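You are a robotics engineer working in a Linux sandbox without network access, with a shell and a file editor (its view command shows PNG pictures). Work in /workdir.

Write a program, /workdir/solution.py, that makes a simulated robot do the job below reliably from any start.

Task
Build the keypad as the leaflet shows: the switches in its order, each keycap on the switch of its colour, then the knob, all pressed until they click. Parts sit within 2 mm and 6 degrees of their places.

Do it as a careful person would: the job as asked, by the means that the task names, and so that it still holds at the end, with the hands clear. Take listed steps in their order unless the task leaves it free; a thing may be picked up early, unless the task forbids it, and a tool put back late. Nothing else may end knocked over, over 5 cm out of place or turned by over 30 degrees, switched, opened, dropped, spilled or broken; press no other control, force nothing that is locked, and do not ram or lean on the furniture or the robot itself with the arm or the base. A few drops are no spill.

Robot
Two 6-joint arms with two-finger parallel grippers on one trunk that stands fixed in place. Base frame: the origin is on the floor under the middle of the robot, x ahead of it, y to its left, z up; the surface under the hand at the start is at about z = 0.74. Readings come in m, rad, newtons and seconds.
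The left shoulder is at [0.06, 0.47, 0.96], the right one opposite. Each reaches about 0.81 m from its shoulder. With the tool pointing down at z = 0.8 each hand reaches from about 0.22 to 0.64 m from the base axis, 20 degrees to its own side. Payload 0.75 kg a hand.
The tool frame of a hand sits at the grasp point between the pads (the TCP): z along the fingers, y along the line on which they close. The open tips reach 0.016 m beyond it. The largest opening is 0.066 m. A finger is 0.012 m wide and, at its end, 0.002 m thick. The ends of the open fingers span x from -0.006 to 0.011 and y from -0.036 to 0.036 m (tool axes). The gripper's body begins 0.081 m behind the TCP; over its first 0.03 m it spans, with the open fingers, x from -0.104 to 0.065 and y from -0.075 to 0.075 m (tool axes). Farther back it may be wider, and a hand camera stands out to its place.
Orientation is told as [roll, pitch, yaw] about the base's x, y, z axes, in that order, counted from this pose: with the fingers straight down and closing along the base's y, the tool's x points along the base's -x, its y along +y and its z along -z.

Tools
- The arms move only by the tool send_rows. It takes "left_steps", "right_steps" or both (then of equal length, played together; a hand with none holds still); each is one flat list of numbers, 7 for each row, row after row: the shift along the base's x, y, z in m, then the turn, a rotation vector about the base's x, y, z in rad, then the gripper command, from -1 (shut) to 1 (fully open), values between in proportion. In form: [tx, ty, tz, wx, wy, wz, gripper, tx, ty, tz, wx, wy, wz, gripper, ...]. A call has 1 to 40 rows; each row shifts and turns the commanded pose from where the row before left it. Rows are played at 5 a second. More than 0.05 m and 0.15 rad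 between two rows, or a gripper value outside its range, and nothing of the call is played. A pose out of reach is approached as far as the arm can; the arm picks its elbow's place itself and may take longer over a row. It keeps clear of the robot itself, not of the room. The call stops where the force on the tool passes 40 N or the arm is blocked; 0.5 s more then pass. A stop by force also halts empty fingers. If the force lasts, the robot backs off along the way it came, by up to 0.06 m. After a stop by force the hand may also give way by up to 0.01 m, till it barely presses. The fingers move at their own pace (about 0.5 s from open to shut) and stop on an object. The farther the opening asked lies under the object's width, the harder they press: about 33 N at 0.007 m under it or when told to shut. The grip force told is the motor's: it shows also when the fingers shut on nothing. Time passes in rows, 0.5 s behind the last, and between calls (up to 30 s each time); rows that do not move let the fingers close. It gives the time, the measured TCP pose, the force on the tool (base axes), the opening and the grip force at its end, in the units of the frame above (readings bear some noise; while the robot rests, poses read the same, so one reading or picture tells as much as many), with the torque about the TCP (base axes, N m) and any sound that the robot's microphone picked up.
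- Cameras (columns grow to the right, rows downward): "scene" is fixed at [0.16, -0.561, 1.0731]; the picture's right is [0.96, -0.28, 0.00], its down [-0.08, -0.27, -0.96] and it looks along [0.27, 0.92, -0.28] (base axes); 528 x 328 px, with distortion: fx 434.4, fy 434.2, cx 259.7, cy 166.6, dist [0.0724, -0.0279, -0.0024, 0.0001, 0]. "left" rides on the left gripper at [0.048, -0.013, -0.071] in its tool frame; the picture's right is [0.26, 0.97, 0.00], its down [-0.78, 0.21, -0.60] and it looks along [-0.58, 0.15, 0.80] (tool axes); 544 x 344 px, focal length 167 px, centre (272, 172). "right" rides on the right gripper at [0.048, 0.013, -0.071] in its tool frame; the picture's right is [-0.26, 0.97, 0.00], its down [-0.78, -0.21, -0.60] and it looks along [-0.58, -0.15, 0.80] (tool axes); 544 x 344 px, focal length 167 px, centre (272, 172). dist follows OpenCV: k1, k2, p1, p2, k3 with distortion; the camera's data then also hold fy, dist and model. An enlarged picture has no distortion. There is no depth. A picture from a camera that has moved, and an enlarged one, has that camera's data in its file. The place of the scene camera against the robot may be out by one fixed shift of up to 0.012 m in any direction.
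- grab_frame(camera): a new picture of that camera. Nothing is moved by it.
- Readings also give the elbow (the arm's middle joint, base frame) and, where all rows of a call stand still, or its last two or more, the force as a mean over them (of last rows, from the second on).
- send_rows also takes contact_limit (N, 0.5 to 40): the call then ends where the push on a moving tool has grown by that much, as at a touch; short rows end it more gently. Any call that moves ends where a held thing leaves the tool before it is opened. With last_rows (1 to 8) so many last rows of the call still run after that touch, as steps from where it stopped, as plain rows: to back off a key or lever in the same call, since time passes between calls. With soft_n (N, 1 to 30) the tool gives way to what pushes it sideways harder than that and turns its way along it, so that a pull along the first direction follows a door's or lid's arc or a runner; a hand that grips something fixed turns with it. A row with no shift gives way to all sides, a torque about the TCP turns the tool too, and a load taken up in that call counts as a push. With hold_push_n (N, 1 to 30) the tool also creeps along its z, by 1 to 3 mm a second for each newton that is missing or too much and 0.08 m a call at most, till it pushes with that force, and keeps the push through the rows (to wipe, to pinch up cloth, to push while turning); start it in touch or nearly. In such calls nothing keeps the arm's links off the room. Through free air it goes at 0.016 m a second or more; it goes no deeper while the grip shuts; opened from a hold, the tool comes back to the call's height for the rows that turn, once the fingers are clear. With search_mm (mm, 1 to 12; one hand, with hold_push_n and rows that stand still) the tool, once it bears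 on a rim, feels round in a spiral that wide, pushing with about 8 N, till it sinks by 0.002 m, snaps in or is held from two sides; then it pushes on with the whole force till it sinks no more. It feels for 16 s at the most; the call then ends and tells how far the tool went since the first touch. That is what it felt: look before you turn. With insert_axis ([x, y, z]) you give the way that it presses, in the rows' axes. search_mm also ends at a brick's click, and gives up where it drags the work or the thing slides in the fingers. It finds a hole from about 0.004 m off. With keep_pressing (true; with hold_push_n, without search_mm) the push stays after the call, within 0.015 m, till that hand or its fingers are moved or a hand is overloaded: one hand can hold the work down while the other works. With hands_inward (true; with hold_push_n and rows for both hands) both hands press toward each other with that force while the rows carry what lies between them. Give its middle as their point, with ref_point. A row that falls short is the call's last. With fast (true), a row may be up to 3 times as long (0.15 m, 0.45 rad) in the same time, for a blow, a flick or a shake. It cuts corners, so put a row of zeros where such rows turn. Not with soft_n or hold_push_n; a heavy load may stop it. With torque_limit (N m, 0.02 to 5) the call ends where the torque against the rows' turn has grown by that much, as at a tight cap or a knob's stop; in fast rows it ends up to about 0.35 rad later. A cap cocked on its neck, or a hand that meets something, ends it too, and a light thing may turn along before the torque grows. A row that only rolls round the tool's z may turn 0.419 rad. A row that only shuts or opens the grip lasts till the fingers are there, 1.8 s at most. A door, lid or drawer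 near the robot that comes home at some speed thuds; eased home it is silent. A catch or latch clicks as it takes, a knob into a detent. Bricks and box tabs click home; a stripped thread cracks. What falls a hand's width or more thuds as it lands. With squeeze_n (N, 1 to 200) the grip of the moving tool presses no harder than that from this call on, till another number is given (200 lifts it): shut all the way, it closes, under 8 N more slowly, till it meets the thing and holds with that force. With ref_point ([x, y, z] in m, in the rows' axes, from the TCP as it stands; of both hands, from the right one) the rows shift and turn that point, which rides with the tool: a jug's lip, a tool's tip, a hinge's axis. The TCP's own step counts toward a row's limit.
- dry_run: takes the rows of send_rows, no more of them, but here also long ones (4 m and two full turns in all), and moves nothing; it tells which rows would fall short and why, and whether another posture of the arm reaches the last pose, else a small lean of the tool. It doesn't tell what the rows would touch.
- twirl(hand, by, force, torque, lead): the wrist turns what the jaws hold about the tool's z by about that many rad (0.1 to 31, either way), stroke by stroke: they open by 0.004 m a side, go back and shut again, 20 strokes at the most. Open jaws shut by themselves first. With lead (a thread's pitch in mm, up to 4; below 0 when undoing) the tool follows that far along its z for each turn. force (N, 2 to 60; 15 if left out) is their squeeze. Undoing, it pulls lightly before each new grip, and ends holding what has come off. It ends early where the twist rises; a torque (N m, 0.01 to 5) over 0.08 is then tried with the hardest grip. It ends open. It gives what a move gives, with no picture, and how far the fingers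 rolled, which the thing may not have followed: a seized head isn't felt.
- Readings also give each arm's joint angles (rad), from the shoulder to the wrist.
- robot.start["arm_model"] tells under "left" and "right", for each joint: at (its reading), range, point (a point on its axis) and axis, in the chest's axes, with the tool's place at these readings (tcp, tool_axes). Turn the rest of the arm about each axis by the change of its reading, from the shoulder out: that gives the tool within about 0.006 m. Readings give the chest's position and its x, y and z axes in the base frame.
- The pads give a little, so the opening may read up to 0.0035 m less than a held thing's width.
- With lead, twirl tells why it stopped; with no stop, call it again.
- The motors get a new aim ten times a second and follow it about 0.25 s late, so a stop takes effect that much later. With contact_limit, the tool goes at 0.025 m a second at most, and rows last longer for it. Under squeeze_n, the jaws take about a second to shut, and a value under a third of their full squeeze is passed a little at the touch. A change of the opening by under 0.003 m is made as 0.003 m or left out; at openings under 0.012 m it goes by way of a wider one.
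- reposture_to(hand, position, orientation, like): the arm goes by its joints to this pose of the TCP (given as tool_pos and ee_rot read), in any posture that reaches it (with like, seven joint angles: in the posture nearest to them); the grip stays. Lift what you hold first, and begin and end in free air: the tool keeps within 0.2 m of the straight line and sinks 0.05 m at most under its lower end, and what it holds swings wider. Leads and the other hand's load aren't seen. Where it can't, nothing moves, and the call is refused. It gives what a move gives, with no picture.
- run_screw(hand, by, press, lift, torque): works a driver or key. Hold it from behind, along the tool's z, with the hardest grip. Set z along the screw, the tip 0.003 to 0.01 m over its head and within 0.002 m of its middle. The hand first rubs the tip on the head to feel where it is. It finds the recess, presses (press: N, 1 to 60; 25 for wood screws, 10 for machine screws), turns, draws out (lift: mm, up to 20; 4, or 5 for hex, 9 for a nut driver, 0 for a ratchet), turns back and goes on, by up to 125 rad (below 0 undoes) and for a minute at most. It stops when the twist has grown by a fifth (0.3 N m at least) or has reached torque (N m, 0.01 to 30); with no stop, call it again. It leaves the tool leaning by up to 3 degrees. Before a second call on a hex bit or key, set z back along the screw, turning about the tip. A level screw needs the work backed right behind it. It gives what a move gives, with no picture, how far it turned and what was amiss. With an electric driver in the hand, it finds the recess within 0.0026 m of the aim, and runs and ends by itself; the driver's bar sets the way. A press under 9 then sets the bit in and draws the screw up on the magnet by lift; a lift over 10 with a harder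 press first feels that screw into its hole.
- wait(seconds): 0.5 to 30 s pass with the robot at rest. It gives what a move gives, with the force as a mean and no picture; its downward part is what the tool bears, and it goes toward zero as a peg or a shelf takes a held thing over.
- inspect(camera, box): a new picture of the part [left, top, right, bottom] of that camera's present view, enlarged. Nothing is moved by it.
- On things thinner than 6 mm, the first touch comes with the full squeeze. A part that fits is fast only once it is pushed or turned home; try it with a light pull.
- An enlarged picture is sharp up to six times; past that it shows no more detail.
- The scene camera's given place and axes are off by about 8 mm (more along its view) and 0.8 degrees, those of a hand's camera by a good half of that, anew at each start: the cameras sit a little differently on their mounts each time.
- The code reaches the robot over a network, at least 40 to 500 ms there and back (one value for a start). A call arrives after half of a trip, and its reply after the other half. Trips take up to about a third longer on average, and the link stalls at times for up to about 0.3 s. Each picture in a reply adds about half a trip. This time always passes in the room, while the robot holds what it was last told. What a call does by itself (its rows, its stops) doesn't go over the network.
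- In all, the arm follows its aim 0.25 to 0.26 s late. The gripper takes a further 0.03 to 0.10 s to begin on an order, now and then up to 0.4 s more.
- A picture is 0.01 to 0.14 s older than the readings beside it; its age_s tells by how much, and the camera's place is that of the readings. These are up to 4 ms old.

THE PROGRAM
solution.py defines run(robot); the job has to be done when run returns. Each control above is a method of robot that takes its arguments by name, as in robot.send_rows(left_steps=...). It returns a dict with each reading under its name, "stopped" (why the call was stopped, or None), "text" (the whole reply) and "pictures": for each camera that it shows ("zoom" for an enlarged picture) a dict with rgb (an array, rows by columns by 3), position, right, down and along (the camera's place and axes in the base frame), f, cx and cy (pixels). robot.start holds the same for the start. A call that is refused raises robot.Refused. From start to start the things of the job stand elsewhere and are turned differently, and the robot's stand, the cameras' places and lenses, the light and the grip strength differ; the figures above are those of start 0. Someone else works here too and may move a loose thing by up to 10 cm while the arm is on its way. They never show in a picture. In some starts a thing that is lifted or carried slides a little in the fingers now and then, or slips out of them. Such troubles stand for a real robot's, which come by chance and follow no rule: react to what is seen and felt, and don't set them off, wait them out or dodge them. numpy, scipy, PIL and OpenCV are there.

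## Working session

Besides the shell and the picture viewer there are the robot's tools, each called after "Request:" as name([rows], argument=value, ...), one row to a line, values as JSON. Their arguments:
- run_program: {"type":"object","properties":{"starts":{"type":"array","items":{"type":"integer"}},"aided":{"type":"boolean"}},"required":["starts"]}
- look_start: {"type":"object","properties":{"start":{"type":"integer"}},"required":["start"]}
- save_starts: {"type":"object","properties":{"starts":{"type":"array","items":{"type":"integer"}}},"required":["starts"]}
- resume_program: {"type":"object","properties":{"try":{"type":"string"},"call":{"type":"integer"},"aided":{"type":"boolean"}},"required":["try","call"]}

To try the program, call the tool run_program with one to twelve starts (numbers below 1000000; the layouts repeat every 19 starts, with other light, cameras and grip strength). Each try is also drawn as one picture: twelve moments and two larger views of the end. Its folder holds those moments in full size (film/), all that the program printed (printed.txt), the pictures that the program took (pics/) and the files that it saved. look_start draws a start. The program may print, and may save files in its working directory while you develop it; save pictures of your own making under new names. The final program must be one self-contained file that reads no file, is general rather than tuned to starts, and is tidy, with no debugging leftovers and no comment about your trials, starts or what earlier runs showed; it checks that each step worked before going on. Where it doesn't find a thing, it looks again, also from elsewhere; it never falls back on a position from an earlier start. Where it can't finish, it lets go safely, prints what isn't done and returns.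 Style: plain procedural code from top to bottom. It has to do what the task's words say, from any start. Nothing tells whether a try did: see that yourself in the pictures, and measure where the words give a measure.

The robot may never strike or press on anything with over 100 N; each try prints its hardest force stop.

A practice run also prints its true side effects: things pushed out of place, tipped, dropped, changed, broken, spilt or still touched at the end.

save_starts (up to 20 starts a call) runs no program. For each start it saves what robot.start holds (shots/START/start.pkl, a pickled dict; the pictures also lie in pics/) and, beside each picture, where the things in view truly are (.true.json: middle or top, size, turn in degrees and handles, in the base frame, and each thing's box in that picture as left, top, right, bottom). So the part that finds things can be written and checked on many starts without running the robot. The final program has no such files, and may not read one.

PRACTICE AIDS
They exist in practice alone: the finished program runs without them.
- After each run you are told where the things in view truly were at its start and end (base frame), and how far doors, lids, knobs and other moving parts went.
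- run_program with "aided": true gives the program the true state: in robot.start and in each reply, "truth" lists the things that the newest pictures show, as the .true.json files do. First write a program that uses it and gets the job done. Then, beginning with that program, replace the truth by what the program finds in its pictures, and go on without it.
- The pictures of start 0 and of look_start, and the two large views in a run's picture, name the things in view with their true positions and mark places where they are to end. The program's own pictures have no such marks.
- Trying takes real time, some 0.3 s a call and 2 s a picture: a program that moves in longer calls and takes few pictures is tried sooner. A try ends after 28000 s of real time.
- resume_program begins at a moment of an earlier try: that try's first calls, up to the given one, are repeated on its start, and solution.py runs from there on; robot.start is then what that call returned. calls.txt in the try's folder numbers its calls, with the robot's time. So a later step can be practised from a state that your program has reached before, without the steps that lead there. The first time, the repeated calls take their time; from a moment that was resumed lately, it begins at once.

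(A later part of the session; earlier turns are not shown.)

```bash
cd /workdir && cat src/e_look.py src/f_find.py
```

```text
# ---------------------------------------------------------------- looking with a hand's camera

def eye(arm):
    return hand(arm) @ arm["mount"]


def look(arm, point, zoom):
    """An enlarged picture round a point, with the bodies that stand in front: the fingers and what they hold."""
    half = arm["size"] / 2 / zoom
    centre = np.clip(project(arm["lens"], apply(inv(eye(arm)), point)), half + 0.01, arm["size"] - half - 0.01)
    reply = arm["robot"].inspect(camera=arm["name"], box=[float(value) for value in (*(centre - half), *(centre + half))])
    pic = dict(reply["pictures"]["zoom"])
    arm["read"] = camera_pose(pic) @ inv(arm["told mount"])
    pic["smooth"] = cv2.GaussianBlur(pic["rgb"].astype(np.float32), (0, 0), 0.7)
    bodies = finger_shape(arm["width"])[1]
    if arm["held"]:
        bodies += [planes @ inv(arm["held"]["in hand"]) for planes in SHAPES[arm["held"]["kind"]]["solids"]]
    pic["in front"] = [planes @ arm["mount"] for planes in bodies]
    log_truth(reply)  #dev
    return pic


def calibrate(arm):
    """Finds how the camera really sits on the hand from where it sees the fingertips."""
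    pic = look(arm, hand(arm)[:3, 3], 3)
    pic["in front"] = []
    shape = finger_shape(arm["width"])[0]
    fits = [fit([pic], shape, slide(pic, shape, shifted(inv(arm["told mount"]), depth * MM * UP), 75), [0.01] * 3 + [0.002] * 3)
            for depth in (-10, -5, 0, 5, 10)]
    pose, quality = max(fits, key=lambda found: found[1])
    log("calibrate", arm["name"], round(quality, 2), fmt(offset(inv(arm["told mount"]), pose)))  #dev
    show([pic], shape, pose, "fingers")  #dev
    if quality > 0.8:
        arm["mount"] = inv(pose)


def stand(arm, kind, seen):
    """Takes a pose in the camera's axes as that of a thing upright on the table, and corrects the readings by it."""
    arm["tilt"] = turn(-tilt_of(eye(arm) @ seen)) @ arm["tilt"]
    arm["lift"] += RESTS_AT[kind] - (eye(arm) @ seen)[2, 3]
    return spin(yaw_of(eye(arm) @ seen), (eye(arm) @ seen)[:3, 3])


def best_fit(arm, pics, guesses, reach, sigma):
    """Fits each (shape, pose) guess from up to reach away. Gives the best: its index, its pose as seen, its quality."""
    fits = []
    for shape, pose in guesses:
        seen = inv(eye(arm)) @ pose
        pixels = int(reach * pics[0]["f"] / np.linalg.norm(seen[:3, 3]))
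        fits.append(fit(pics, shape, slide(pics[0], shape, seen, pixels) if pixels else seen, sigma))
    index = int(np.argmax([quality for _, quality in fits]))
    log("  fit", sys._getframe(1).f_code.co_name, np.round([q for _, q in fits], 2), "vs guess", fmt(gap(guesses[index][1], eye(arm) @ fits[index][0])), "tilt", np.degrees(tilt_of(frame(arm["tilt"]))).round(1), round(arm["lift"] * 1000, 1))  #dev
    show(pics, guesses[index][0], fits[index][0], sys._getframe(1).f_code.co_name)  #dev
    return index, *fits[index]


def sight_part(arm, part, reach):
    """Renews the pose of a loose part, and tells whether it is still there."""
    pic = look(arm, apply(part["pose"], 0.004 * UP), 6)
    _, seen, quality = best_fit(arm, [pic], [(SHAPES[part["kind"]], part["pose"])], reach, [0.004] * 3 + [0.01, 0.01, 0.1])
    if quality > 0.45:
        part["pose"] = stand(arm, part["kind"], seen)
    return quality > 0.45


def sight_keypad(arm, world, seat, reach, extra=()):
    """Renews the pose of the case with all that sits on it, from a wide picture and a close one of the given seat."""
    centre = apply(world["case"], seat[:3, 3])
    pics = [look(arm, (centre + world["case"][:3, 3]) / 2, 1.7), look(arm, centre, 4)]
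    sigma = [0.004] * 3 + [0.01, 0.01, 0.03] if reach else [0.001] * 3 + [0.002] * 3
    shape = keypad_shape(world["seated"] + list(extra))
    yaws = (0, -0.035, 0.035) if reach > 0.005 else (0,)
    guesses = [(shape, world["case"] @ seat @ spin(yaw) @ inv(seat)) for yaw in yaws]
    _, seen, quality = best_fit(arm, pics, guesses, reach, sigma)
    if quality > 0.4:
        world["case"] = stand(arm, "case", seen)
    return quality > 0.4


def sight_seated(arm, world, kind, seat):
    """How far a part is from its seat, as shift and turn; None where it is not seen there."""
    pose = world["case"] @ seat
    pic = look(arm, apply(pose, 0.006 * UP), 6)
    guesses = [(SHAPES[kind], shifted(pose, height * UP)) for height in np.arange(0, PROUD[kind] + MM, 2 * MM)]
    _, seen, quality = best_fit(arm, [pic], guesses, 0.003, [0.003] * 3 + [0.03] * 3)
    log("  seated", kind, fmt(offset(pose, eye(arm) @ seen)))  #dev
    return offset(pose, eye(arm) @ seen) if quality > 0.4 else None


def holding(arm):
    return arm["held"] is not None and arm["width"] > 0.55 * WIDTH[arm["held"]["kind"]]


def sight_held(arm):
    """Checks that the part is still between the fingers and measures how it sits there."""
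    if not holding(arm):
        return False
    part = arm["held"]
    pic = look(arm, apply(hand(arm) @ part["in hand"], 0.004 * UP), 6)
    pic["in front"] = pic["in front"][:2]
    guesses = [(SHAPES[part["kind"]], hand(arm) @ part["in hand"])]
    _, seen, quality = best_fit(arm, [pic], guesses, 0.004, [0.003] * 3 + [0.01, 0.05, 0.01])
    log("  held", fmt(offset(np.eye(4), arm["mount"] @ seen)), "width", arm["width"])  #dev
    if quality > 0.4:
        part["in hand"] = arm["mount"] @ seen
    return quality > 0.4


# ---------------------------------------------------------------- finding things by their colours

CELL = 2 * MM
GRID = np.stack(np.mgrid[0.1:0.9:CELL, -0.6:0.6:CELL], axis=-1)
WOOD = (0.17, 0.34)
HUES = {"wood": (0, 0), "floor": (0.2, 0.06), "dark floor": (0.33, 0.45), "neutral": (-0.13, -0.25),
        "green": (-0.7, 0.15), "red": (0.65, -0.15), "blue": (-0.55, -0.7), "yellow": (0.02, 0.65)}
VIVID = ("green", "red", "blue", "yellow")


def blur(image, cells):
    return cv2.GaussianBlur(image.astype(np.float32), (0, 0), cells)


def grown(mask, cells):
    disc = cv2.getStructuringElement(cv2.MORPH_ELLIPSE, (2 * cells + 1, 2 * cells + 1))
    return cv2.dilate(mask.astype(np.uint8), disc) > 0


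def cell_of(point):
    return tuple(np.clip((point[:2] - GRID[0, 0]) / CELL, 0, np.array(GRID.shape[:2]) - 1).round().astype(int))


def colour_masks(pic):
    """Sorts the pixels by colour. Hues are log ratios of red, green and blue, counted from the table's wood."""
    logs = np.log(pic["smooth"] + 8)
    hue, light = logs[..., :2] - logs[..., 1:], logs.mean(axis=2)
    wood = np.linalg.norm(hue - WOOD, axis=2) < 0.1
    hue -= np.median(hue[wood], axis=0) if wood.mean() > 0.03 else WOOD
    light -= np.median(light[wood] if wood.mean() > 0.03 else light)
    nearest = np.argmin([np.linalg.norm(hue - centre, axis=2) for centre in HUES.values()], axis=0)
    masks = {name: nearest == index for index, name in enumerate(HUES)}
    masks["wood"] &= light > -1
    light -= blur(light * masks["wood"], 20) / blur(masks["wood"] + 0.01, 20)
    masks["white"] = masks["neutral"] & (light > 0.12)
    masks["black"] = masks["neutral"] & (light < -0.55)
    masks["grey"] = masks["neutral"] & ~masks["white"] & ~masks["black"]
    masks["pale"] = masks["grey"] | masks["white"]
    masks["vivid"] = np.any([masks[name] for name in VIVID], axis=0)
    masks["shown"] = np.ones_like(wood)
    return masks


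def top_view(pic, camera, masks, height):
    """The masks laid on a level plane."""
    points = apply(inv(camera), np.dstack([GRID, np.full(GRID.shape[:2], height)]))
    pixels = project(pic, points).clip(-9, 9999).astype(np.float32)
    return {name: cv2.remap(mask.astype(np.uint8), pixels, None, cv2.INTER_NEAREST) > 0 for name, mask in masks.items()}


def find_spots(view):
    """Patches of a part's size that lie on the wood, as (colour, place) pairs."""
    spots = []
    for hue in VIVID + ("neutral",):
        patches = view[hue] & ~grown(view["blue"], 2) if hue == "neutral" else view[hue]
        patches = grown(~grown(~patches, 1), 1)
        count, labels, stats, _ = cv2.connectedComponentsWithStats(grown(patches, 1).astype(np.uint8))
        for label in np.flatnonzero(stats[:, 2:4].max(axis=1) < 30):
            patch = (labels == label) & patches
            ring = grown(patch, 5) & ~grown(patch, 2)
            colour = hue if hue in VIVID else max(("white", "black"), key=lambda name: view[name][patch].sum())
            if (20 < patch.sum() < 330 and view["shown"][grown(patch, 2)].all() and view["wood"][ring].mean() > 0.5
                    and view[colour][patch].mean() > 0.15):
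                spots.append((colour, np.append(GRID[patch].mean(axis=0), TABLE)))
    return spots


def find_pattern(view, groups, yaws):
    """The pose at which groups of marks (mm) lie best on their colours, after the product of the shares that do."""
    maps = {colour: blur(view[colour], 1.5) for colour, _ in groups}
    best = (0, np.eye(4))
    for yaw in yaws:
        score = 1
        for colour, marks in groups:
            kernel = np.zeros((101, 101), np.float32)
            cells = (np.array(marks) @ turn([0, 0, yaw])[:2, :2].T * MM / CELL).round().astype(int) + 50
            kernel[tuple(cells.T)] = 1 / len(marks)
            score = score * cv2.filter2D(maps[colour], -1, kernel, borderType=cv2.BORDER_CONSTANT)
        if score.max() > best[0]:
            best = (float(score.max()), spin(yaw, [*GRID.reshape(-1, 2)[score.argmax()], TABLE]))
    return best


def find_case(pic, camera, masks):
    """Finds the case as a pale bar on the wood; which end is which stays open."""
    along = range(-70, 71, 14)
    groups = [("pale", [(x, y) for x in along for y in (-19, -13, 13, 19)]),
              ("wood", [(x, y) for x in along for y in (36, 42)]),
              ("wood", [(x, y) for x in along for y in (-36, -42)]),
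              ("wood", [(x, y) for x in (-94, -87, 87, 94) for y in (-16, 0, 16)])]
    score, pose = find_pattern(top_view(pic, camera, masks, TABLE + 0.012), groups, np.radians(range(0, 180, 4)))
    log("  find_case", round(score, 2), pose[:2, 3] * 1000, round(np.degrees(yaw_of(pose))))  #dev
    return score, shifted(pose, (PLATE - TABLE) * UP)


def find_leaflet(pic, camera, masks):
    """Finds the leaflet by the row of keys in its view from above."""
    middle = apply(BOARD, PRINTED_KEYS[2])
    groups = [("vivid", [(23 * k + x, 0) for k in range(-2, 3) for x in (-5, 5)]),
              ("black", [(83, 0), (93, 0)]),
              ("grey", [(x, 20) for x in range(-46, 93, 23)] + [(-66, 0), (66, 0)]),
              ("grey", [(x, -21) for x in range(-46, 93, 23)])]
    score, pose = find_pattern(top_view(pic, camera, masks, TABLE + middle[2]), groups, np.radians(range(-180, 1, 4)))
    log("  find_leaflet", round(score, 2), pose[:2, 3] * 1000, round(np.degrees(yaw_of(pose))))  #dev
    return score, pose @ frame(None, middle * [-1, -1, 0])
```

```bash
cd /workdir && cat src/g_plan.py src/h_search.py
```

```text
# ---------------------------------------------------------------- reach, room and routes

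TRAVEL = TABLE + 0.065
BODY = np.array([[90, 0, 128, 40], [-52, 15, 97, 24], [-52, -15, 97, 24], [0, 60, 112, 36], [0, -60, 112, 36],
                 [0, 0, 125, 50], [0, 0, 190, 56]]) * MM
LEANS = (0, 0.13, -0.13, 0.26, -0.26, 0.39, -0.39, 0.52, -0.52, 0.65, 0.78, 0.87)
SEAT_LEANS = LEANS[:5]
SPARE = 12 * MM
GRIP_HEIGHT = {"switch": -1 * MM, "cap": 1 * MM, "knob": 5 * MM}


def hand_balls(opening):
    """The hand as balls (middle and radius); those of its body include a margin."""
    fingers = [[x, side * (opening / 2 / MM + 2 + 0.43 * z), z, 0] for z in (0, 6, 12, 20, 30, 45, 70)
               for side in (-1, 1) for x in (-5 - 0.2 * z, 0, 5 + 0.34 * z)]
    return np.vstack([BODY, np.array(fingers) * MM])


def box_distance(points, low, high):
    beyond = np.maximum(np.array(low) - points, points - np.array(high))
    return np.linalg.norm(beyond.clip(min=0), axis=1) + beyond.max(axis=1).clip(max=0)


def case_distance(case, points):
    return box_distance(apply(inv(case), points), (-0.076, -0.028, -1), (0.076, 0.024, 0))


def clearance(world, pose, balls):
    """The least distance from the hand to table, trunk, leaflet, case and all parts but the one at its tips."""
    points = apply(pose, balls[:, :3])
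    distances = [np.where(balls[:, 3] > 0, points[:, 2] - TABLE, 1), box_distance(points, (-1, -0.6, 0), (0.16, 0.6, 0.87))]
    if world["leaflet"] is not None:
        to_board = box_distance(apply(inv(world["leaflet"] @ BOARD), points), (-0.24, -0.1, -0.2), (0.24, 0.3, 0.025))
        distances.append(np.where(points[:, 2] > TABLE + 0.04, to_board, 1))
    if world["case"] is not None:
        distances += [case_distance(world["case"], points),
                      box_distance(apply(inv(world["case"]), points), (-0.064, -0.01, -1), (0.06, 0.01, 0.019))]
    for _, place in world["spots"]:
        if np.linalg.norm((place - pose[:3, 3])[:2]) > 0.016:
            distances.append(np.maximum(np.linalg.norm((points - place)[:, :2], axis=1) - 0.012, points[:, 2] - TABLE - 0.016))
    return (np.min(distances, axis=0) - balls[:, 3]).min()


def stretch(arm, pose):
    """The distance from shoulder to wrist."""
    return np.linalg.norm(apply(as_read(arm, pose) @ inv(arm["hand"]), arm["points"][4]) - arm["points"][1])


def posture(arm, pose):
    """Joint angles for a pose, with the elbow up and the wrist well bent; None where there are none."""
    if stretch(arm, pose) > 0.594:
        return None
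    joints = arm["zero"].copy()
    joints[0] += np.cross(outward(arm, arm["hand"]), outward(arm, pose)) @ arm["axes"][0]
    joints[5] += wrapped(yaw_of(pose) - yaw_of(forward(arm, joints)[0])) * arm["axes"][5][2]
    joints, reached = solve(arm, as_read(arm, pose), joints)
    joints = wrapped(joints)
    inside = ((joints > arm["range"][:, 0] + 0.015) & (joints < arm["range"][:, 1] - 0.015)).all()
    return joints if reached and inside and joints[4] > 0.3 else None


def effort(world, arm, pose, balls):
    """How awkward a pose is; infinite where it is out of reach or something is in the way."""
    room = clearance(world, pose, balls)
    joints = posture(arm, pose) if room > -0.006 and stretch(arm, pose) < 0.59 else None
    if joints is None or abs(joints[5]) > 2.9:
        return np.inf
    overhang = np.linalg.norm((apply(pose, BODY[0, :3]) - world["case"][:3, 3])[:2])
    return (np.linalg.norm(tilt_of(pose)) + 15 * max(0, stretch(arm, pose) - 0.568) + 50 * max(0, 0.008 - room)
            + 6 * max(0, joints[1] + 0.08 - arm["range"][1, 1])
            + 3 * max(0, overhang - 0.3) + 0.02 * abs(joints[5] - arm["joints"][5]) + 0.2 * max(0, 0.7 - joints[4]))


def raised(arm, pose, height):
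    """A pose lifted to a height, or as near to it as the arm reaches."""
    while pose[2, 3] < height - 0.001 and stretch(arm, shifted(pose, 0.01 * UP)) < max(0.585, stretch(arm, pose)):
        pose = shifted(pose, min(0.01, height - pose[2, 3]) * UP)
    return pose


def route(arm, goal, height):
    """Poses up to a height, across by the joints' shortest way, and down to the goal; None where that is out of reach."""
    start = hand(arm)
    first, last = raised(arm, start, height), raised(arm, goal, height)
    a, b = solve(arm, as_read(arm, first), arm["joints"])[0], posture(arm, last)
    if b is None:
        return None
    count = int((np.abs(b - a) / [0.06, 0.07, 0.11, 0.11, 0.11, 0.12]).max()) + 1
    across = []
    for share in np.arange(1, count + 1) / count:
        pose = corrected(arm, forward(arm, a + (b - a) * share)[0])
        level = first[2, 3] + (last[2, 3] - first[2, 3]) * share
        across.append(raised(arm, shifted(pose, min(0, level - pose[2, 3]) * UP), level))
    return upward(start, first[2, 3] - start[2, 3]), across, line(last, goal)


def travel(world, arm, goal, lowest=TRAVEL):
    """Goes to a pose by the lowest route that is clear."""
    balls = hand_balls(arm["opening"] or arm["width"])
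    for height in lowest + np.array([0, 0.03, 0.06, 0.1, 0.15, 0.24]):
        legs = route(arm, goal, height)
        if legs and min(clearance(world, pose, balls) for pose in legs[1]) > 0:
            log("  travel", arm["name"], round(height - TABLE, 3), [len(leg) for leg in legs])  #dev
            return sweep(arm, sum(legs, []))
    log("  NO ROUTE", arm["name"], goal[:3, 3])  #dev
    return False


def grip_on(kind, lean):
    """The hand's pose in a part's axes. It leans about its closing line, a positive lean lowering the camera."""
    height = max(GRIP_HEIGHT[kind], TABLE - RESTS_AT[kind] + (1 + 5.1 * abs(np.sin(lean))) * MM)
    return frame(turn([0, -lean, 0]), [4 * MM * np.sin(lean), 0, height])


def easiest(world, arm, pose, turns, grip, balls):
    """Of a part's pose turned by equal steps, the one that is best held with this grip, after its effort."""
    poses = [pose @ spin(2 * np.pi * step / turns) for step in range(turns)]
    return min(((effort(world, arm, pose @ grip, balls), pose) for pose in poses), key=lambda option: option[0])


def span(kind, grip):
    """The width of a part along the closing line."""
    return WIDTH[kind] * (1 if kind == "knob" else np.abs(grip[:2, 1]).sum())


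def plan_pick(world, arm, part, lean, askew):
    """The best grip with this lean, after its effort. With askew, closing fingers may have to turn the part square."""
    options = []
    for twist in np.radians(range(0, 360, 15 if askew or part["kind"] == "knob" else 90)):
        grip = spin(twist) @ grip_on(part["kind"], lean)
        width = span(part["kind"], grip)
        cost = effort(world, arm, part["pose"] @ grip, hand_balls(width + SPARE))
        options.append((cost + width / WIDTH[part["kind"]] - 1, grip))
    return min(options, key=lambda option: option[0])


def plan_seat(world, arm, kind, place, grip):
    """The fingers close across the row, for there is no room between the keys."""
    cost, pose = easiest(world, arm, world["case"] @ seat_of(kind, place), 12 if kind == "knob" else 2, grip, BODY)
    return cost, inv(world["case"]) @ pose


def plan_aside(world, arm, part):
    """A pose for the held part on free wood, well within the main arm's reach. It may stand tilted, to drop flat."""
    table = ~grown(~grown(world["table"], 4), 22)
    places = np.c_[GRID[::8, ::8][table[::8, ::8]], np.zeros(table[::8, ::8].sum())] + RESTS_AT[part["kind"]] * UP
    reach = np.linalg.norm((places - world["main"]["points"][0])[:, :2], axis=1)
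    costs = np.linalg.norm((places - hand(arm)[:3, 3])[:, :2], axis=1) + 5 * (reach - 0.53).clip(min=0)
    grip, balls = inv(part["in hand"]), hand_balls(WIDTH[part["kind"]] + SPARE)
    options = []
    for index in np.argsort(costs):
        others = [np.linalg.norm((place - places[index])[:2]) for _, place in world["spots"]]
        if min(others, default=1) > 0.045 and is_apart(world, places[index]):
            for tilt in (0, 0.2, 0.4):
                tip = frame(turn([0, np.sign(-grip[0, 2]) * tilt, 0]), [0, 0, WIDTH[part["kind"]] / 2 * np.sin(tilt)])
                cost, pose = easiest(world, arm, frame(None, places[index]), 12, tip @ grip, balls)
                options.append((cost + 1.3 * tilt + 3 * costs[index], pose @ tip))
            if sum(np.isfinite(option[0]) for option in options) > 8 or len(options) > 150:
                break
    cost, pose = min(options, key=lambda option: option[0], default=(np.inf, None))
    return pose if np.isfinite(cost) else None


def is_apart(world, place):
    """Whether a place leaves the hand room from case, leaflet and trunk."""
    point = np.array([place])
    return (case_distance(world["case"], point)[0] > 0.04 and place[0] > 0.26
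            and box_distance(apply(inv(world["leaflet"]), point), (-0.21, 0, -1), (0.21, 0.2, 1))[0] > 0.08)


def plan_shift(world):
    """A short slide of the case, past the loose parts, after which the main hand reaches every seat well."""
    table = ~grown(~grown(world["table"], 20), 32)
    places = np.array([place for _, place in world["spots"]]).reshape(-1, 3)
    steps = np.arange(-14, 15) * 0.01
    options = []
    for shift in (np.array([x, y, 0]) for x in steps for y in steps):
        gaps = np.array([case_distance(shifted(world["case"], shift * share), places) for share in np.linspace(0, 1, 12)])
        if all(table[cell_of(end + shift)] for end in apply(world["case"], box(70, 0, 0))):
            options.append((4 * np.linalg.norm(shift) + 20 * (gaps[0].clip(max=0.025) - gaps.min(axis=0)).clip(min=0).sum(), shift))
    best = (np.inf, None)
    for cost, shift in sorted(options, key=lambda option: option[0]):
        moved = {**world, "case": shifted(world["case"], shift)}
        if cost < best[0]:
            cost += max(min(plan_seat(moved, world["main"], kind, place, grip_on(kind, lean))[0] for lean in SEAT_LEANS)
                        for kind, place in (("switch", 0), ("switch", 4), ("knob", 0)))
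            best = min(best, (cost, shift), key=lambda option: option[0])
    return best[1]


# ---------------------------------------------------------------- searching the table

def park(world, arm):
    side = np.sign(arm["points"][0, 1])
    goal = spin(0, [0.26, 0.32 * side, 1.05])
    return np.linalg.norm(gap(hand(arm), goal)) < 0.06 or travel(world, arm, goal, TRAVEL if world["order"] else 1.03)


def make_room(world, arm):
    return all(park(world, other) for other in world["arms"] if other is not arm)


def visit(world, arm, point):
    """Points the fingers at a place from a little way off, leaning as far as reach and room demand."""
    out = outward(arm, frame(None, point))
    poses = [spin(np.arctan2(out[1], out[0]) + yaw, point) @ frame(turn([0, -lean, 0])) @ frame(None, 0.15 * UP)
             for lean in (0, 0.2, 0.4, 0.6) for yaw in (0, 0.7, -0.7)]
    if not arm["held"]:
        arm["opening"] = 0.04 if arm["mount"] is arm["told mount"] else 0.066
    for pose in poses:
        if stretch(arm, pose) < 0.575 and posture(arm, pose) is not None and clearance(world, pose, hand_balls(0.066)) > 0.02:
            if not (make_room(world, arm) and travel(world, arm, pose)):
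                return False
            if arm["mount"] is arm["told mount"]:
                calibrate(arm)
            return True
    log("  NO VIEW", arm["name"], point)  #dev
    return False


def scan(world, arm, zoom=1.6):
    """Takes a wide picture of what the fingers point at, and renews what is known of the table there."""
    pic = look(arm, apply(hand(arm), -0.2 * UP), zoom)
    masks = colour_masks(pic)
    view = top_view(pic, eye(arm), masks, TABLE + 0.008)
    shown = blur(view["wood"], 10) > 0.6
    world["table"] |= view["wood"]
    fresh = find_spots(view)
    world["spots"] = fresh + [(colour, place) for colour, place in world["spots"] if not shown[cell_of(place)]
                              and not any(hue == colour and np.linalg.norm(place - new) < 0.03 for hue, new in fresh)]
    log_scan(arm, pic, view, fresh, world)  #dev
    return pic, eye(arm), masks


def read_leaflet(world, arm, guess):
    """Reads the order of the colours from the leaflet's view from above, starting at the end away from the knob."""
    pic = look(arm, apply(guess @ BOARD, PRINTED_KEYS[3]), 3)
    guesses = [(SHAPES["leaflet"], guess)]
    _, seen, quality = best_fit(arm, [pic], guesses, 0.012, [0.02] * 3 + [0.03] * 3)
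    masks, order = colour_masks(pic), []
    for key in PRINTED_KEYS:
        u, v = project(pic, apply(seen @ BOARD, np.vstack([circle(3, 0), circle(6, 0)]) + key)).round().astype(int).T
        shares = {name: masks[name][v.clip(0, len(pic["rgb"]) - 1), u.clip(0, pic["rgb"].shape[1] - 1)].mean() for name in VIVID + ("white",)}
        order += [name for name, share in shares.items() if share > 0.5]
    log("  leaflet", order)  #dev
    if quality > 0.6 and len(set(order)) == 5:
        pose = eye(arm) @ seen
        world["leaflet"], world["order"] = spin(yaw_of(pose), [*pose[:2, 3], TABLE]), order
        log_leaflet(world)  #dev


def look_around(world, shift):
    """Scans the table with both hands from high up, reads the leaflet if need be, and gives where the case may be."""
    cases = []
    for arm in world["arms"]:
        side = np.sign(arm["points"][0, 1])
        if not arm["held"]:
            arm["opening"] = 0.066
        for pitch in np.array([-0.27, 0, 0.27, 0.54]) + 0.08 * shift:
            pose = spin(-0.3 * side, [0.27, (0.16 + 0.07 * shift) * side, 1.26]) @ frame(turn([0, -pitch, 0])) @ frame(None, -0.216 * UP)
            if make_room(world, arm) and travel(world, arm, pose, TRAVEL if world["order"] else 1.03):
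                scanned = scan(world, arm, 1.3)
                cases.append(find_case(*scanned))
                if not world["order"]:
                    score, guess = find_leaflet(*scanned)
                    if score > 0.3:
                        read_leaflet(world, arm, guess)
    return [pose for score, pose in sorted(cases, key=lambda found: -found[0])[:2] if score > 0.25]


def locate_case(world, near):
    """Looks for the whole keypad from above, round a place, with the arm that is nearer to it."""
    arm = min(world["arms"], key=lambda arm: radius(arm, near) - holding(arm))
    for _ in range(3):
        if not visit(world, arm, near[:3, 3]):
            return False
        score, found = find_case(*scan(world, arm))
        if score < 0.2:
            return False
        if np.linalg.norm(gap(near, found)[:3]) < 0.03:
            shape, pics = keypad_shape(world["seated"]), [look(arm, found[:3, 3], 2.2)]
            guesses = [(shape, found @ spin(end + yaw)) for end in (0, np.pi) for yaw in (-0.1, -0.05, 0, 0.05, 0.1)]
            seen = best_fit(arm, pics, guesses, 0.009, [0.01] * 3 + [0.04] * 3)[1]
            _, seen, quality = best_fit(arm, pics, [(shape, eye(arm) @ seen)], 0.003, [0.01] * 3 + [0.04] * 3)
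            if quality > 0.6:
                world["case"], world["main"] = stand(arm, "case", seen), arm
                return True
        near = found
    return False


def find_keypad(world):
    """Finds the case where it was or else anywhere, and on the first call the leaflet too."""
    if world["case"] is not None and locate_case(world, world["case"]):
        return True
    for shift in range(3):
        places = look_around(world, shift)
        if world["order"] and any(locate_case(world, place) for place in places):
            return True
    return False


def identify(arm, colour, place):
    """Tells from a close picture what lies at a spot and how. Gives the part, or None."""
    options = [("knob", 0)] if colour == "black" else [(kind, yaw) for kind in ("switch", "cap") for yaw in np.arange(5) * np.pi / 10]
    guesses = [(SHAPES[kind], spin(yaw, [*place[:2], RESTS_AT[kind]])) for kind, yaw in options]
    index, seen, quality = best_fit(arm, [look(arm, place + 0.007 * UP, 6)], guesses, 0.005, [0.005] * 3 + [0.02, 0.02, 0.3])
    kind = options[index][0]
    if quality < 0.5 or abs((eye(arm) @ seen)[2, 3] - RESTS_AT[kind]) > 0.018:
        return None
    return {"kind": kind, "colour": colour, "pose": stand(arm, kind, seen)}


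def locate(world, kind, colour, second_choice):
    """Looks at one spot of the colour after another till it finds the part. Gives the arm that saw it, and the part."""
    for shift in range(3):
        visited = []
        for _ in range(6):
            places = [place for hue, place in world["spots"] if hue == colour
                      and np.linalg.norm(place - world["case"][:3, 3]) < 0.5
                      and all(np.linalg.norm(place - other) > 0.025 for other in visited)]
            if not places:
                break
            place = min(places, key=lambda place: np.linalg.norm(place - world["case"][:3, 3]))
            arm = sorted(world["arms"], key=lambda arm: max(radius(arm, frame(None, place)), 0.58) + 0.05 * (arm is not world["main"]))[second_choice]
            visited.append(place)
            if not visit(world, arm, place):
                continue
            scan(world, arm)
            for hue, spot in world["spots"]:
                if hue == colour and np.linalg.norm(spot - place) < 0.05:
                    visited.append(spot)
                    part = identify(arm, colour, spot)
                    if part and part["kind"] == kind and arm["mount"] is not arm["told mount"]:
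                        log_part(part)  #dev
                        return arm, part
        if shift < 2:
            look_around(world, shift + 1)
    return None, None
```

```bash
cd /workdir && cat src/i_job.py dev.py build.py key.sh ed.py
```

```text
# ---------------------------------------------------------------- handling the parts

MEETS = {"switch": 5 * MM, "cap": 2.5 * MM, "knob": 11.5 * MM}
FIRM = 35


def pick(world, arm, part, grip):
    """Takes a part off the table, looking at it twice on the way down."""
    arm["opening"] = span(part["kind"], grip) + SPARE
    choose_slant(arm, part["pose"])
    if not (travel(world, arm, above(arm, part["pose"] @ grip, 0.062)) and run_in(arm, part["pose"] @ grip, 0.048)
            and sight_part(arm, part, 0.012)):
        return False
    for _ in range(3):
        if not (run_in(arm, part["pose"] @ grip, 0.018) and sight_part(arm, part, 0.003)):
            return False
        arrived = creep_to(arm, part["pose"] @ grip, (0.01, 0.005, 0))
        squared = part["pose"] @ spin(yaw_of(grip))
        miss = squared[:3, :3].T @ gap(part["pose"] @ grip, hand(arm))[:3]
        log("  before grip", miss * 1000, arm["force"])  #dev
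        if arrived and (np.abs(miss) < np.array([2.5, 4, 1.5]) * MM).all():
            break
        rise(arm, 0.025)
    else:
        return False
    part["in hand"] = inv(grip) @ spin(yaw_of(grip)) @ frame(None, -miss * [1, 0, 1])
    world["spots"] = [spot for spot in world["spots"] if np.linalg.norm((spot[1] - part["pose"][:3, 3])[:2]) > 0.016]
    arm["held"] = part
    set_opening(arm, 0)
    return holding(arm) and rise(arm, 0.03) and holding(arm)


def let_go(arm):
    arm["held"] = None
    set_opening(arm, arm["width"] + SPARE)
    rise(arm, 0.028)


def set_aside(world, arm):
    """Puts the held part down on a free spot. Where the fingers are empty, it notes where to search for the part."""
    part = arm["held"]
    pose = plan_aside(world, arm, part) if holding(arm) else None
    if pose is not None:
        goal = pose @ inv(part["in hand"])
        log("  aside", goal[:3, 3] * 1000, np.degrees(tilt_of(goal)), np.degrees(tilt_of(pose)))  #dev
        choose_slant(arm, goal)
        arm["clicked"] = False
        if travel(world, arm, above(arm, goal, 0.055)) and holding(arm) and run_in(arm, goal, 0.04):
            if run_in(arm, goal, 0.018) and holding(arm) and creep_to(arm, goal, (0.008,)):
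                lower(arm, 0.02)
    elif holding(arm):
        lower(arm, hand(arm)[2, 3] - TABLE)
    world["spots"].append((part["colour"], np.append(hand(arm)[:2, 3], TABLE)))
    let_go(arm)


def meeting_pose(world, part, seat):
    """The hand's pose at which the held part comes to its seat's rim."""
    return shifted(world["case"] @ seat @ inv(part["in hand"]), MEETS[part["kind"]] * UP)


def insert(world, arm, seat):
    """Brings the held part down onto its seat and presses. Tells whether it went in."""
    part, kind = arm["held"], arm["held"]["kind"]
    for _ in range(3):
        goal = meeting_pose(world, part, seat)
        if not (run_in(arm, goal, 0.015) and creep_to(arm, goal, (0.01, 0.005))
                and sight_keypad(arm, world, seat, 0) and sight_held(arm)):
            return False
        goal = meeting_pose(world, part, seat)
        miss = gap(hand(arm), above(arm, goal, hand(arm)[2, 3] - goal[2, 3]))
        log("  aim miss", fmt(miss))  #dev
        if np.linalg.norm(miss[:2]) < 1.3 * MM and np.linalg.norm(miss[3:]) < 0.025:
            break
    arm["clicked"] = False
    creep_to(arm, shifted(goal, -0.5 * MM * outward(arm, goal)), (0,))
    log("  at rim", fmt(offset(world["case"] @ seat, hand(arm) @ part["in hand"])), arm["force"])  #dev
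    lower(arm, MEETS[kind] + 0.002)
    log("  lowered", fmt(offset(world["case"] @ seat, hand(arm) @ part["in hand"])), arm["force"])  #dev
    if not holding(arm):
        return False
    press(arm, 14 if kind == "switch" else FIRM, goal[2, 3] - MEETS[kind] - 2 * MM)
    depth = offset(world["case"] @ seat, hand(arm) @ part["in hand"])
    log("  INSERT", kind, arm["clicked"], fmt(depth))  #dev
    return arm["clicked"] or (depth[2] < PROUD[kind] + 1.7 * MM and np.linalg.norm(depth[:2]) < 2.5 * MM)


def bring(world, arm, place):
    """Carries the held part to the keypad and tries till it is in. Gives its seat, or None."""
    part = arm["held"]
    for _ in range(6):
        cost, seat = plan_seat(world, arm, part["kind"], place, inv(part["in hand"]))
        if not (np.isfinite(cost) and holding(arm)):
            return None
        goal = meeting_pose(world, part, seat)
        choose_slant(arm, goal, -world["case"][:3, 0])
        if not (travel(world, arm, above(arm, goal, 0.042)) and holding(arm) and run_in(arm, goal, 0.028) and sight_held(arm)):
            continue
        if not sight_keypad(arm, world, seat, 0.008):
            if not find_keypad(world):
                return None
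        elif insert(world, arm, seat):
            return seat
    return None


def push_home(world, arm, kind, seat, height):
    """Presses with the shut fingertips on a part that stands a height over its seat, in the attitude that the hand has."""
    home = frame(hand(arm)[:3, :3], apply(world["case"] @ seat, TOP[kind] * UP))
    goal = shifted(home, (height + 2 * MM) * UP)
    set_opening(arm, 0)
    if run_in(arm, goal, 0.014) and creep_to(arm, goal, (0.007, 0)):
        lower(arm, height + 0.005)
        press(arm, FIRM, home[2, 3] - 4 * MM)
    log("  PUSH", arm["clicked"], fmt(offset(world["case"] @ seat, hand(arm))))  #dev
    rise(arm, 0.018)
    set_opening(arm, WIDTH[kind] + SPARE)


def settle(world, arm, kind, seat):
    """Checks that a part that was let go sits on its seat, and pushes it home if it has not clicked yet."""
    for _ in range(4):
        lifted = shifted(seat, (0 if arm["clicked"] else PROUD[kind]) * UP)
        off = sight_seated(arm, world, kind, seat) if sight_keypad(arm, world, seat, 0.004, [(kind, lifted)]) else None
        if arm["clicked"]:
            return True
        if off is None or np.linalg.norm(off[:2]) > 3 * MM:
            return False
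        push_home(world, arm, kind, seat, max(off[2], PROUD[kind]))
    return arm["clicked"]


def shift_case(world):
    """Slides the case by the knob's shaft to where its seats are easy to reach."""
    arm, shaft, shift = world["main"], seat_of("knob", 0), plan_shift(world)
    grips = [shaft @ spin(twist, 6 * MM * UP) @ frame(turn([0, -lean, 0])) for lean in LEANS for twist in np.radians(range(0, 360, 15))]
    costs = [np.inf] if shift is None else [max(effort(world, arm, shifted(world["case"], share * shift) @ grip, BODY) for share in (0, 1))
                                            for grip in grips]
    log("SHIFT", shift, round(min(costs), 2))  #dev
    if not (np.isfinite(min(costs)) and make_room(world, arm)):
        return
    grip = grips[np.argmin(costs)]
    arm["opening"] = 0.022
    choose_slant(arm, world["case"] @ grip)
    if (travel(world, arm, above(arm, world["case"] @ grip, 0.055)) and run_in(arm, world["case"] @ grip, 0.04)
            and sight_keypad(arm, world, shaft, 0.008) and run_in(arm, world["case"] @ grip, 0.018)
            and creep_to(arm, world["case"] @ grip, (0.01, 0.005, 0)) and set_opening(arm, 0) and arm["width"] > 2 * MM):
        start = hand(arm)
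        sweep(arm, upward(start, 0.003) + line(shifted(start, 0.003 * UP), shifted(start, shift + 0.002 * UP), 0.004))
        world["case"] = shifted(world["case"], gap(start, hand(arm))[:3] * [1, 1, 0])
    let_go(arm)
    find_keypad(world)


def install(world, kind, colour, place):
    """Gets one part into its place. One that is too far for that is first brought nearer, by either arm."""
    second_choice = False
    for _ in range(10):
        seats = {lean: plan_seat(world, world["main"], kind, place, grip_on(kind, lean))[0] for lean in SEAT_LEANS}
        if min(seats.values()) > 0.5:
            shift_case(world)
            continue
        log("LOCATE", colour, kind)  #dev
        arm, part = locate(world, kind, colour, second_choice)
        if part is None:
            return False
        picks = {lean: plan_pick(world, arm, part, lean, False) for lean in seats}
        lean = min(seats, key=lambda lean: picks[lean][0] + seats[lean])
        at_once = arm is world["main"] and picks[lean][0] + seats[lean] < 1
        cost, grip = picks[lean] if at_once else min((plan_pick(world, arm, part, lean, True) for lean in LEANS), key=lambda option: option[0])
        log("PICK", arm["name"], "direct" if at_once else "relay", "lean", round(np.linalg.norm(tilt_of(grip)), 2), "twist", round(np.degrees(yaw_of(grip))), "cost", round(cost, 2), round(seats[lean], 2), "radius", round(radius(arm, part["pose"]), 3))  #dev
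        second_choice = not np.isfinite(cost) and not second_choice
        if not np.isfinite(cost):
            continue
        picked = pick(world, arm, part, grip)
        seat = bring(world, arm, place) if picked and at_once else None
        if seat is not None:
            let_go(arm)
            if settle(world, arm, kind, seat):
                world["seated"].append((kind, seat_of(kind, place)))
                return True
        elif arm["held"]:
            log("ASIDE", picked, holding(arm))  #dev
            set_aside(world, arm)
    return False


def run(robot):
    arms = [new_arm(robot, name) for name in ("left", "right")]
    world = {"arms": arms, "main": None, "case": None, "leaflet": None, "order": None, "seated": [], "spots": [],
             "table": np.zeros(GRID.shape[:2], bool)}
    log_truth(robot.start)  #dev
    if find_keypad(world):
        steps = [(kind, colour, place) for kind in ("switch", "cap") for place, colour in enumerate(world["order"])]
        steps.append(("knob", "black", 0))
        while steps and install(world, *steps[0]):
            steps.pop(0)
            log("DONE", len(world["seated"]))  #dev
        print("Not done: " + ", ".join(f"{colour} {kind}" for kind, colour, _ in steps) if steps else "The keypad is built.")
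    else:
        print("Nothing is done: the leaflet or the case was not found.")
    for arm in sorted(arms, key=lambda arm: hand(arm)[2, 3]):
        park(world, arm)
import numpy as np, cv2, pickle, sys
np.set_printoptions(precision=2,suppress=True,linewidth=250)
__all__=['log','fmt','log_move','show','log_truth','TRUTH','dump','restore','keep','log_scan','log_leaflet','log_part']
OUT=[]; N=[0]; TRUTH={}; G={}
def g(): 
    f=sys._getframe(2); return f.f_globals
def log(*a):
    if not OUT: OUT.append(open('dev.txt','w'))
    print(*a,file=OUT[0],flush=True)
def fmt(e): return np.r_[e[:3]*1000,np.degrees(e[3:])].round(2)
def log_truth(r):
    for t in r.get('truth') or []: TRUTH[t['name']]=t
def log_move(arm,aims,r):
    S=g(); h=arm['name']; log_truth(r)
    extra=[l for l in r['text'].split('\n') if not l.startswith(('left_','right_','time','chest','left joints','right joints','stops so'))]
    log(f"      {sys._getframe(2).f_code.co_name}<{sys._getframe(3).f_code.co_name} {h[0]} t{r['time']:.1f}",'at',(S['hand'](arm)[:3,3]*1000).round(1),'lag',fmt(S['gap'](aims[-1],arm['read'])),'F',arm['force'],'w',round(arm['width']*1000,1),*(['!!',extra] if extra else []))
def overlay(S,pic,shape,pose,k=1):
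    im=cv2.resize(pic['rgb'][:,:,::-1],None,fx=k,fy=k,interpolation=cv2.INTER_CUBIC)
    for a,b in S['visible'](pic,shape,pose)[1]:
        a,b=a*.8+b*.2,a*.2+b*.8
        cv2.line(im,tuple(((a+.5)*k*16-8).astype(int)),tuple(((b+.5)*k*16-8).astype(int)),(255,0,255),1,cv2.LINE_AA,4)
    return im
def show(pics,shape,pose,name):
    S=g(); N[0]+=1
    if not OUT: log()
    log(f'     [{N[0]:03d}]')
    for i,pic in enumerate(pics): cv2.imwrite(f'{N[0]:03d}_{name}{i or ""}.jpg',overlay(S,pic,shape,pose),[cv2.IMWRITE_JPEG_QUALITY,90])
    L=sys._getframe(1).f_locals; arm=L.get('arm'); U=sys._getframe(2).f_locals
    with open('fits.pkl','ab') as f:
        pickle.dump(dict(n=N[0],name=name,pose=pose,quality=L['fits'][L['index']][1] if 'index' in L else L.get('quality'),pics=[{**{k:v for k,v in p.items() if k not in('smooth','rgb')},'png':cv2.imencode('.png',p['rgb'])[1]} for p in pics],
            arm=arm and {k:v for k,v in arm.items() if k in('read','mount','tilt','lift','width','name')},kind=U.get('kind') or (U.get('part') or {}).get('kind') or (U['options'][L['index']][0] if 'options' in U else None),colour=U.get('colour') or (U.get('part') or {}).get('colour'),guess=L.get('guesses') and S['inv'](S['eye'](arm))@L['guesses'][L['index']][1],seated=list((U.get('world') or {}).get('seated',[]))+list(U.get('extra',[]))),f)
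def keep(name,obj): pickle.dump(obj,open(name+'.pkl','wb'))
def strip(o):
    if isinstance(o,dict) and 'arms' in o:
        return {**o,'arms':[{k:v for k,v in a.items() if k!='robot'} for a in o['arms']]}
    return o
def dump(world,name='state'): pickle.dump(strip(world),open(name+'.pkl','wb'))
def restore(robot,run,name='state'):
    w=pickle.load(open(f'/workdir/runs/{run}/{name}.pkl','rb'))
    for a in w['arms']: a['robot']=robot
    return w

COL=dict(shown=(120,0,120),wood=(90,140,180),floor=(20,50,90),neutral=(128,128,128),green=(0,200,0),red=(0,0,255),blue=(255,60,0),yellow=(0,230,255),white=(255,255,255),black=(30,30,30))
def log_scan(arm,pic,view,fresh,world):
    S=g(); N[0]+=1
    log(f'  scan [{N[0]:03d}]',arm['name'],' '.join(f'{c}({p[0]*1000:.0f},{p[1]*1000:.0f})' for c,p in fresh),'| all',len(world['spots']))
    im=np.zeros(view['wood'].shape+(3,),np.uint8)
    for k,c in COL.items(): im[view[k]>0]=c
    for c,q in fresh: cv2.circle(im,S['cell_of'](q)[::-1],12,(255,0,255),1)
    cv2.imwrite(f'{N[0]:03d}_scan.jpg',np.vstack([pic['rgb'][:,:,::-1],cv2.resize(im[::-1,::-1],(544,362))]))
    with open('fits.pkl','ab') as f:
        pickle.dump(dict(n=N[0],name='scan',eye=S['eye'](arm),kind=None,case=world['case'],leaflet=world['leaflet'],seated=list(world['seated']),pics=[{**{k:v for k,v in pic.items() if k not in('smooth','rgb')},'png':cv2.imencode('.png',pic['rgb'])[1]}]),f)
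def log_leaflet(world):
    S=g(); P=world['leaflet']; log('  LEAFLET centre',S['apply'](P,[0,.0965,0])[:2]*1000,round(np.degrees(S['yaw_of'](P)),1))
def log_part(part):
    S=g(); P=part['pose']; log('  PART',part['colour'],part['kind'],P[:2,3]*1000,round(np.degrees(S['yaw_of'](P))%90))
import sys,glob,re
# usage: build.py [final | extra.py]   -> solution.py (and whole.py for offline import)
arg=sys.argv[1] if len(sys.argv)>1 else ''
s=''.join(open(f).read() for f in sorted(glob.glob('/workdir/src/*.py')))
dev=s.replace('from dev import *  #dev',"import sys; sys.path.insert(0,'/workdir')\nfrom dev import *")
open('/workdir/whole.py','w').write(dev)
if arg=='final': out=''.join(l for l in s.splitlines(True) if not l.rstrip().endswith('#dev'))
else: out=dev+(open(arg).read() if arg else '')
open('/workdir/solution.py','w').write(out.rstrip()+'\n')
#!/bin/bash
grep  'LOCATE\|SHIFT\|PART\|PICK\|INSERT\|PUSH\|ASIDE\|aside\|DONE\|NO \|!!' runs/$1*/dev.txt | grep -v "heard: snap'\]" | cut -c1-${2:-170}
def sub(p,a,b):
    s=open(p).read(); assert s.count(a)==1,(p,a,s.count(a)); open(p,'w').write(s.replace(a,b))
def cut(p,a,b,new):
    s=open(p).read(); i=s.index(a); j=s.index(b,i) if b else len(s); open(p,'w').write(s[:i]+new+s[j:])
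A,B,C,D,E_,F,G,H,I=['/workdir/src/'+n+'.py' for n in 'a_geometry b_shapes c_fit d_arm e_look f_find g_plan h_search i_job'.split()]
```

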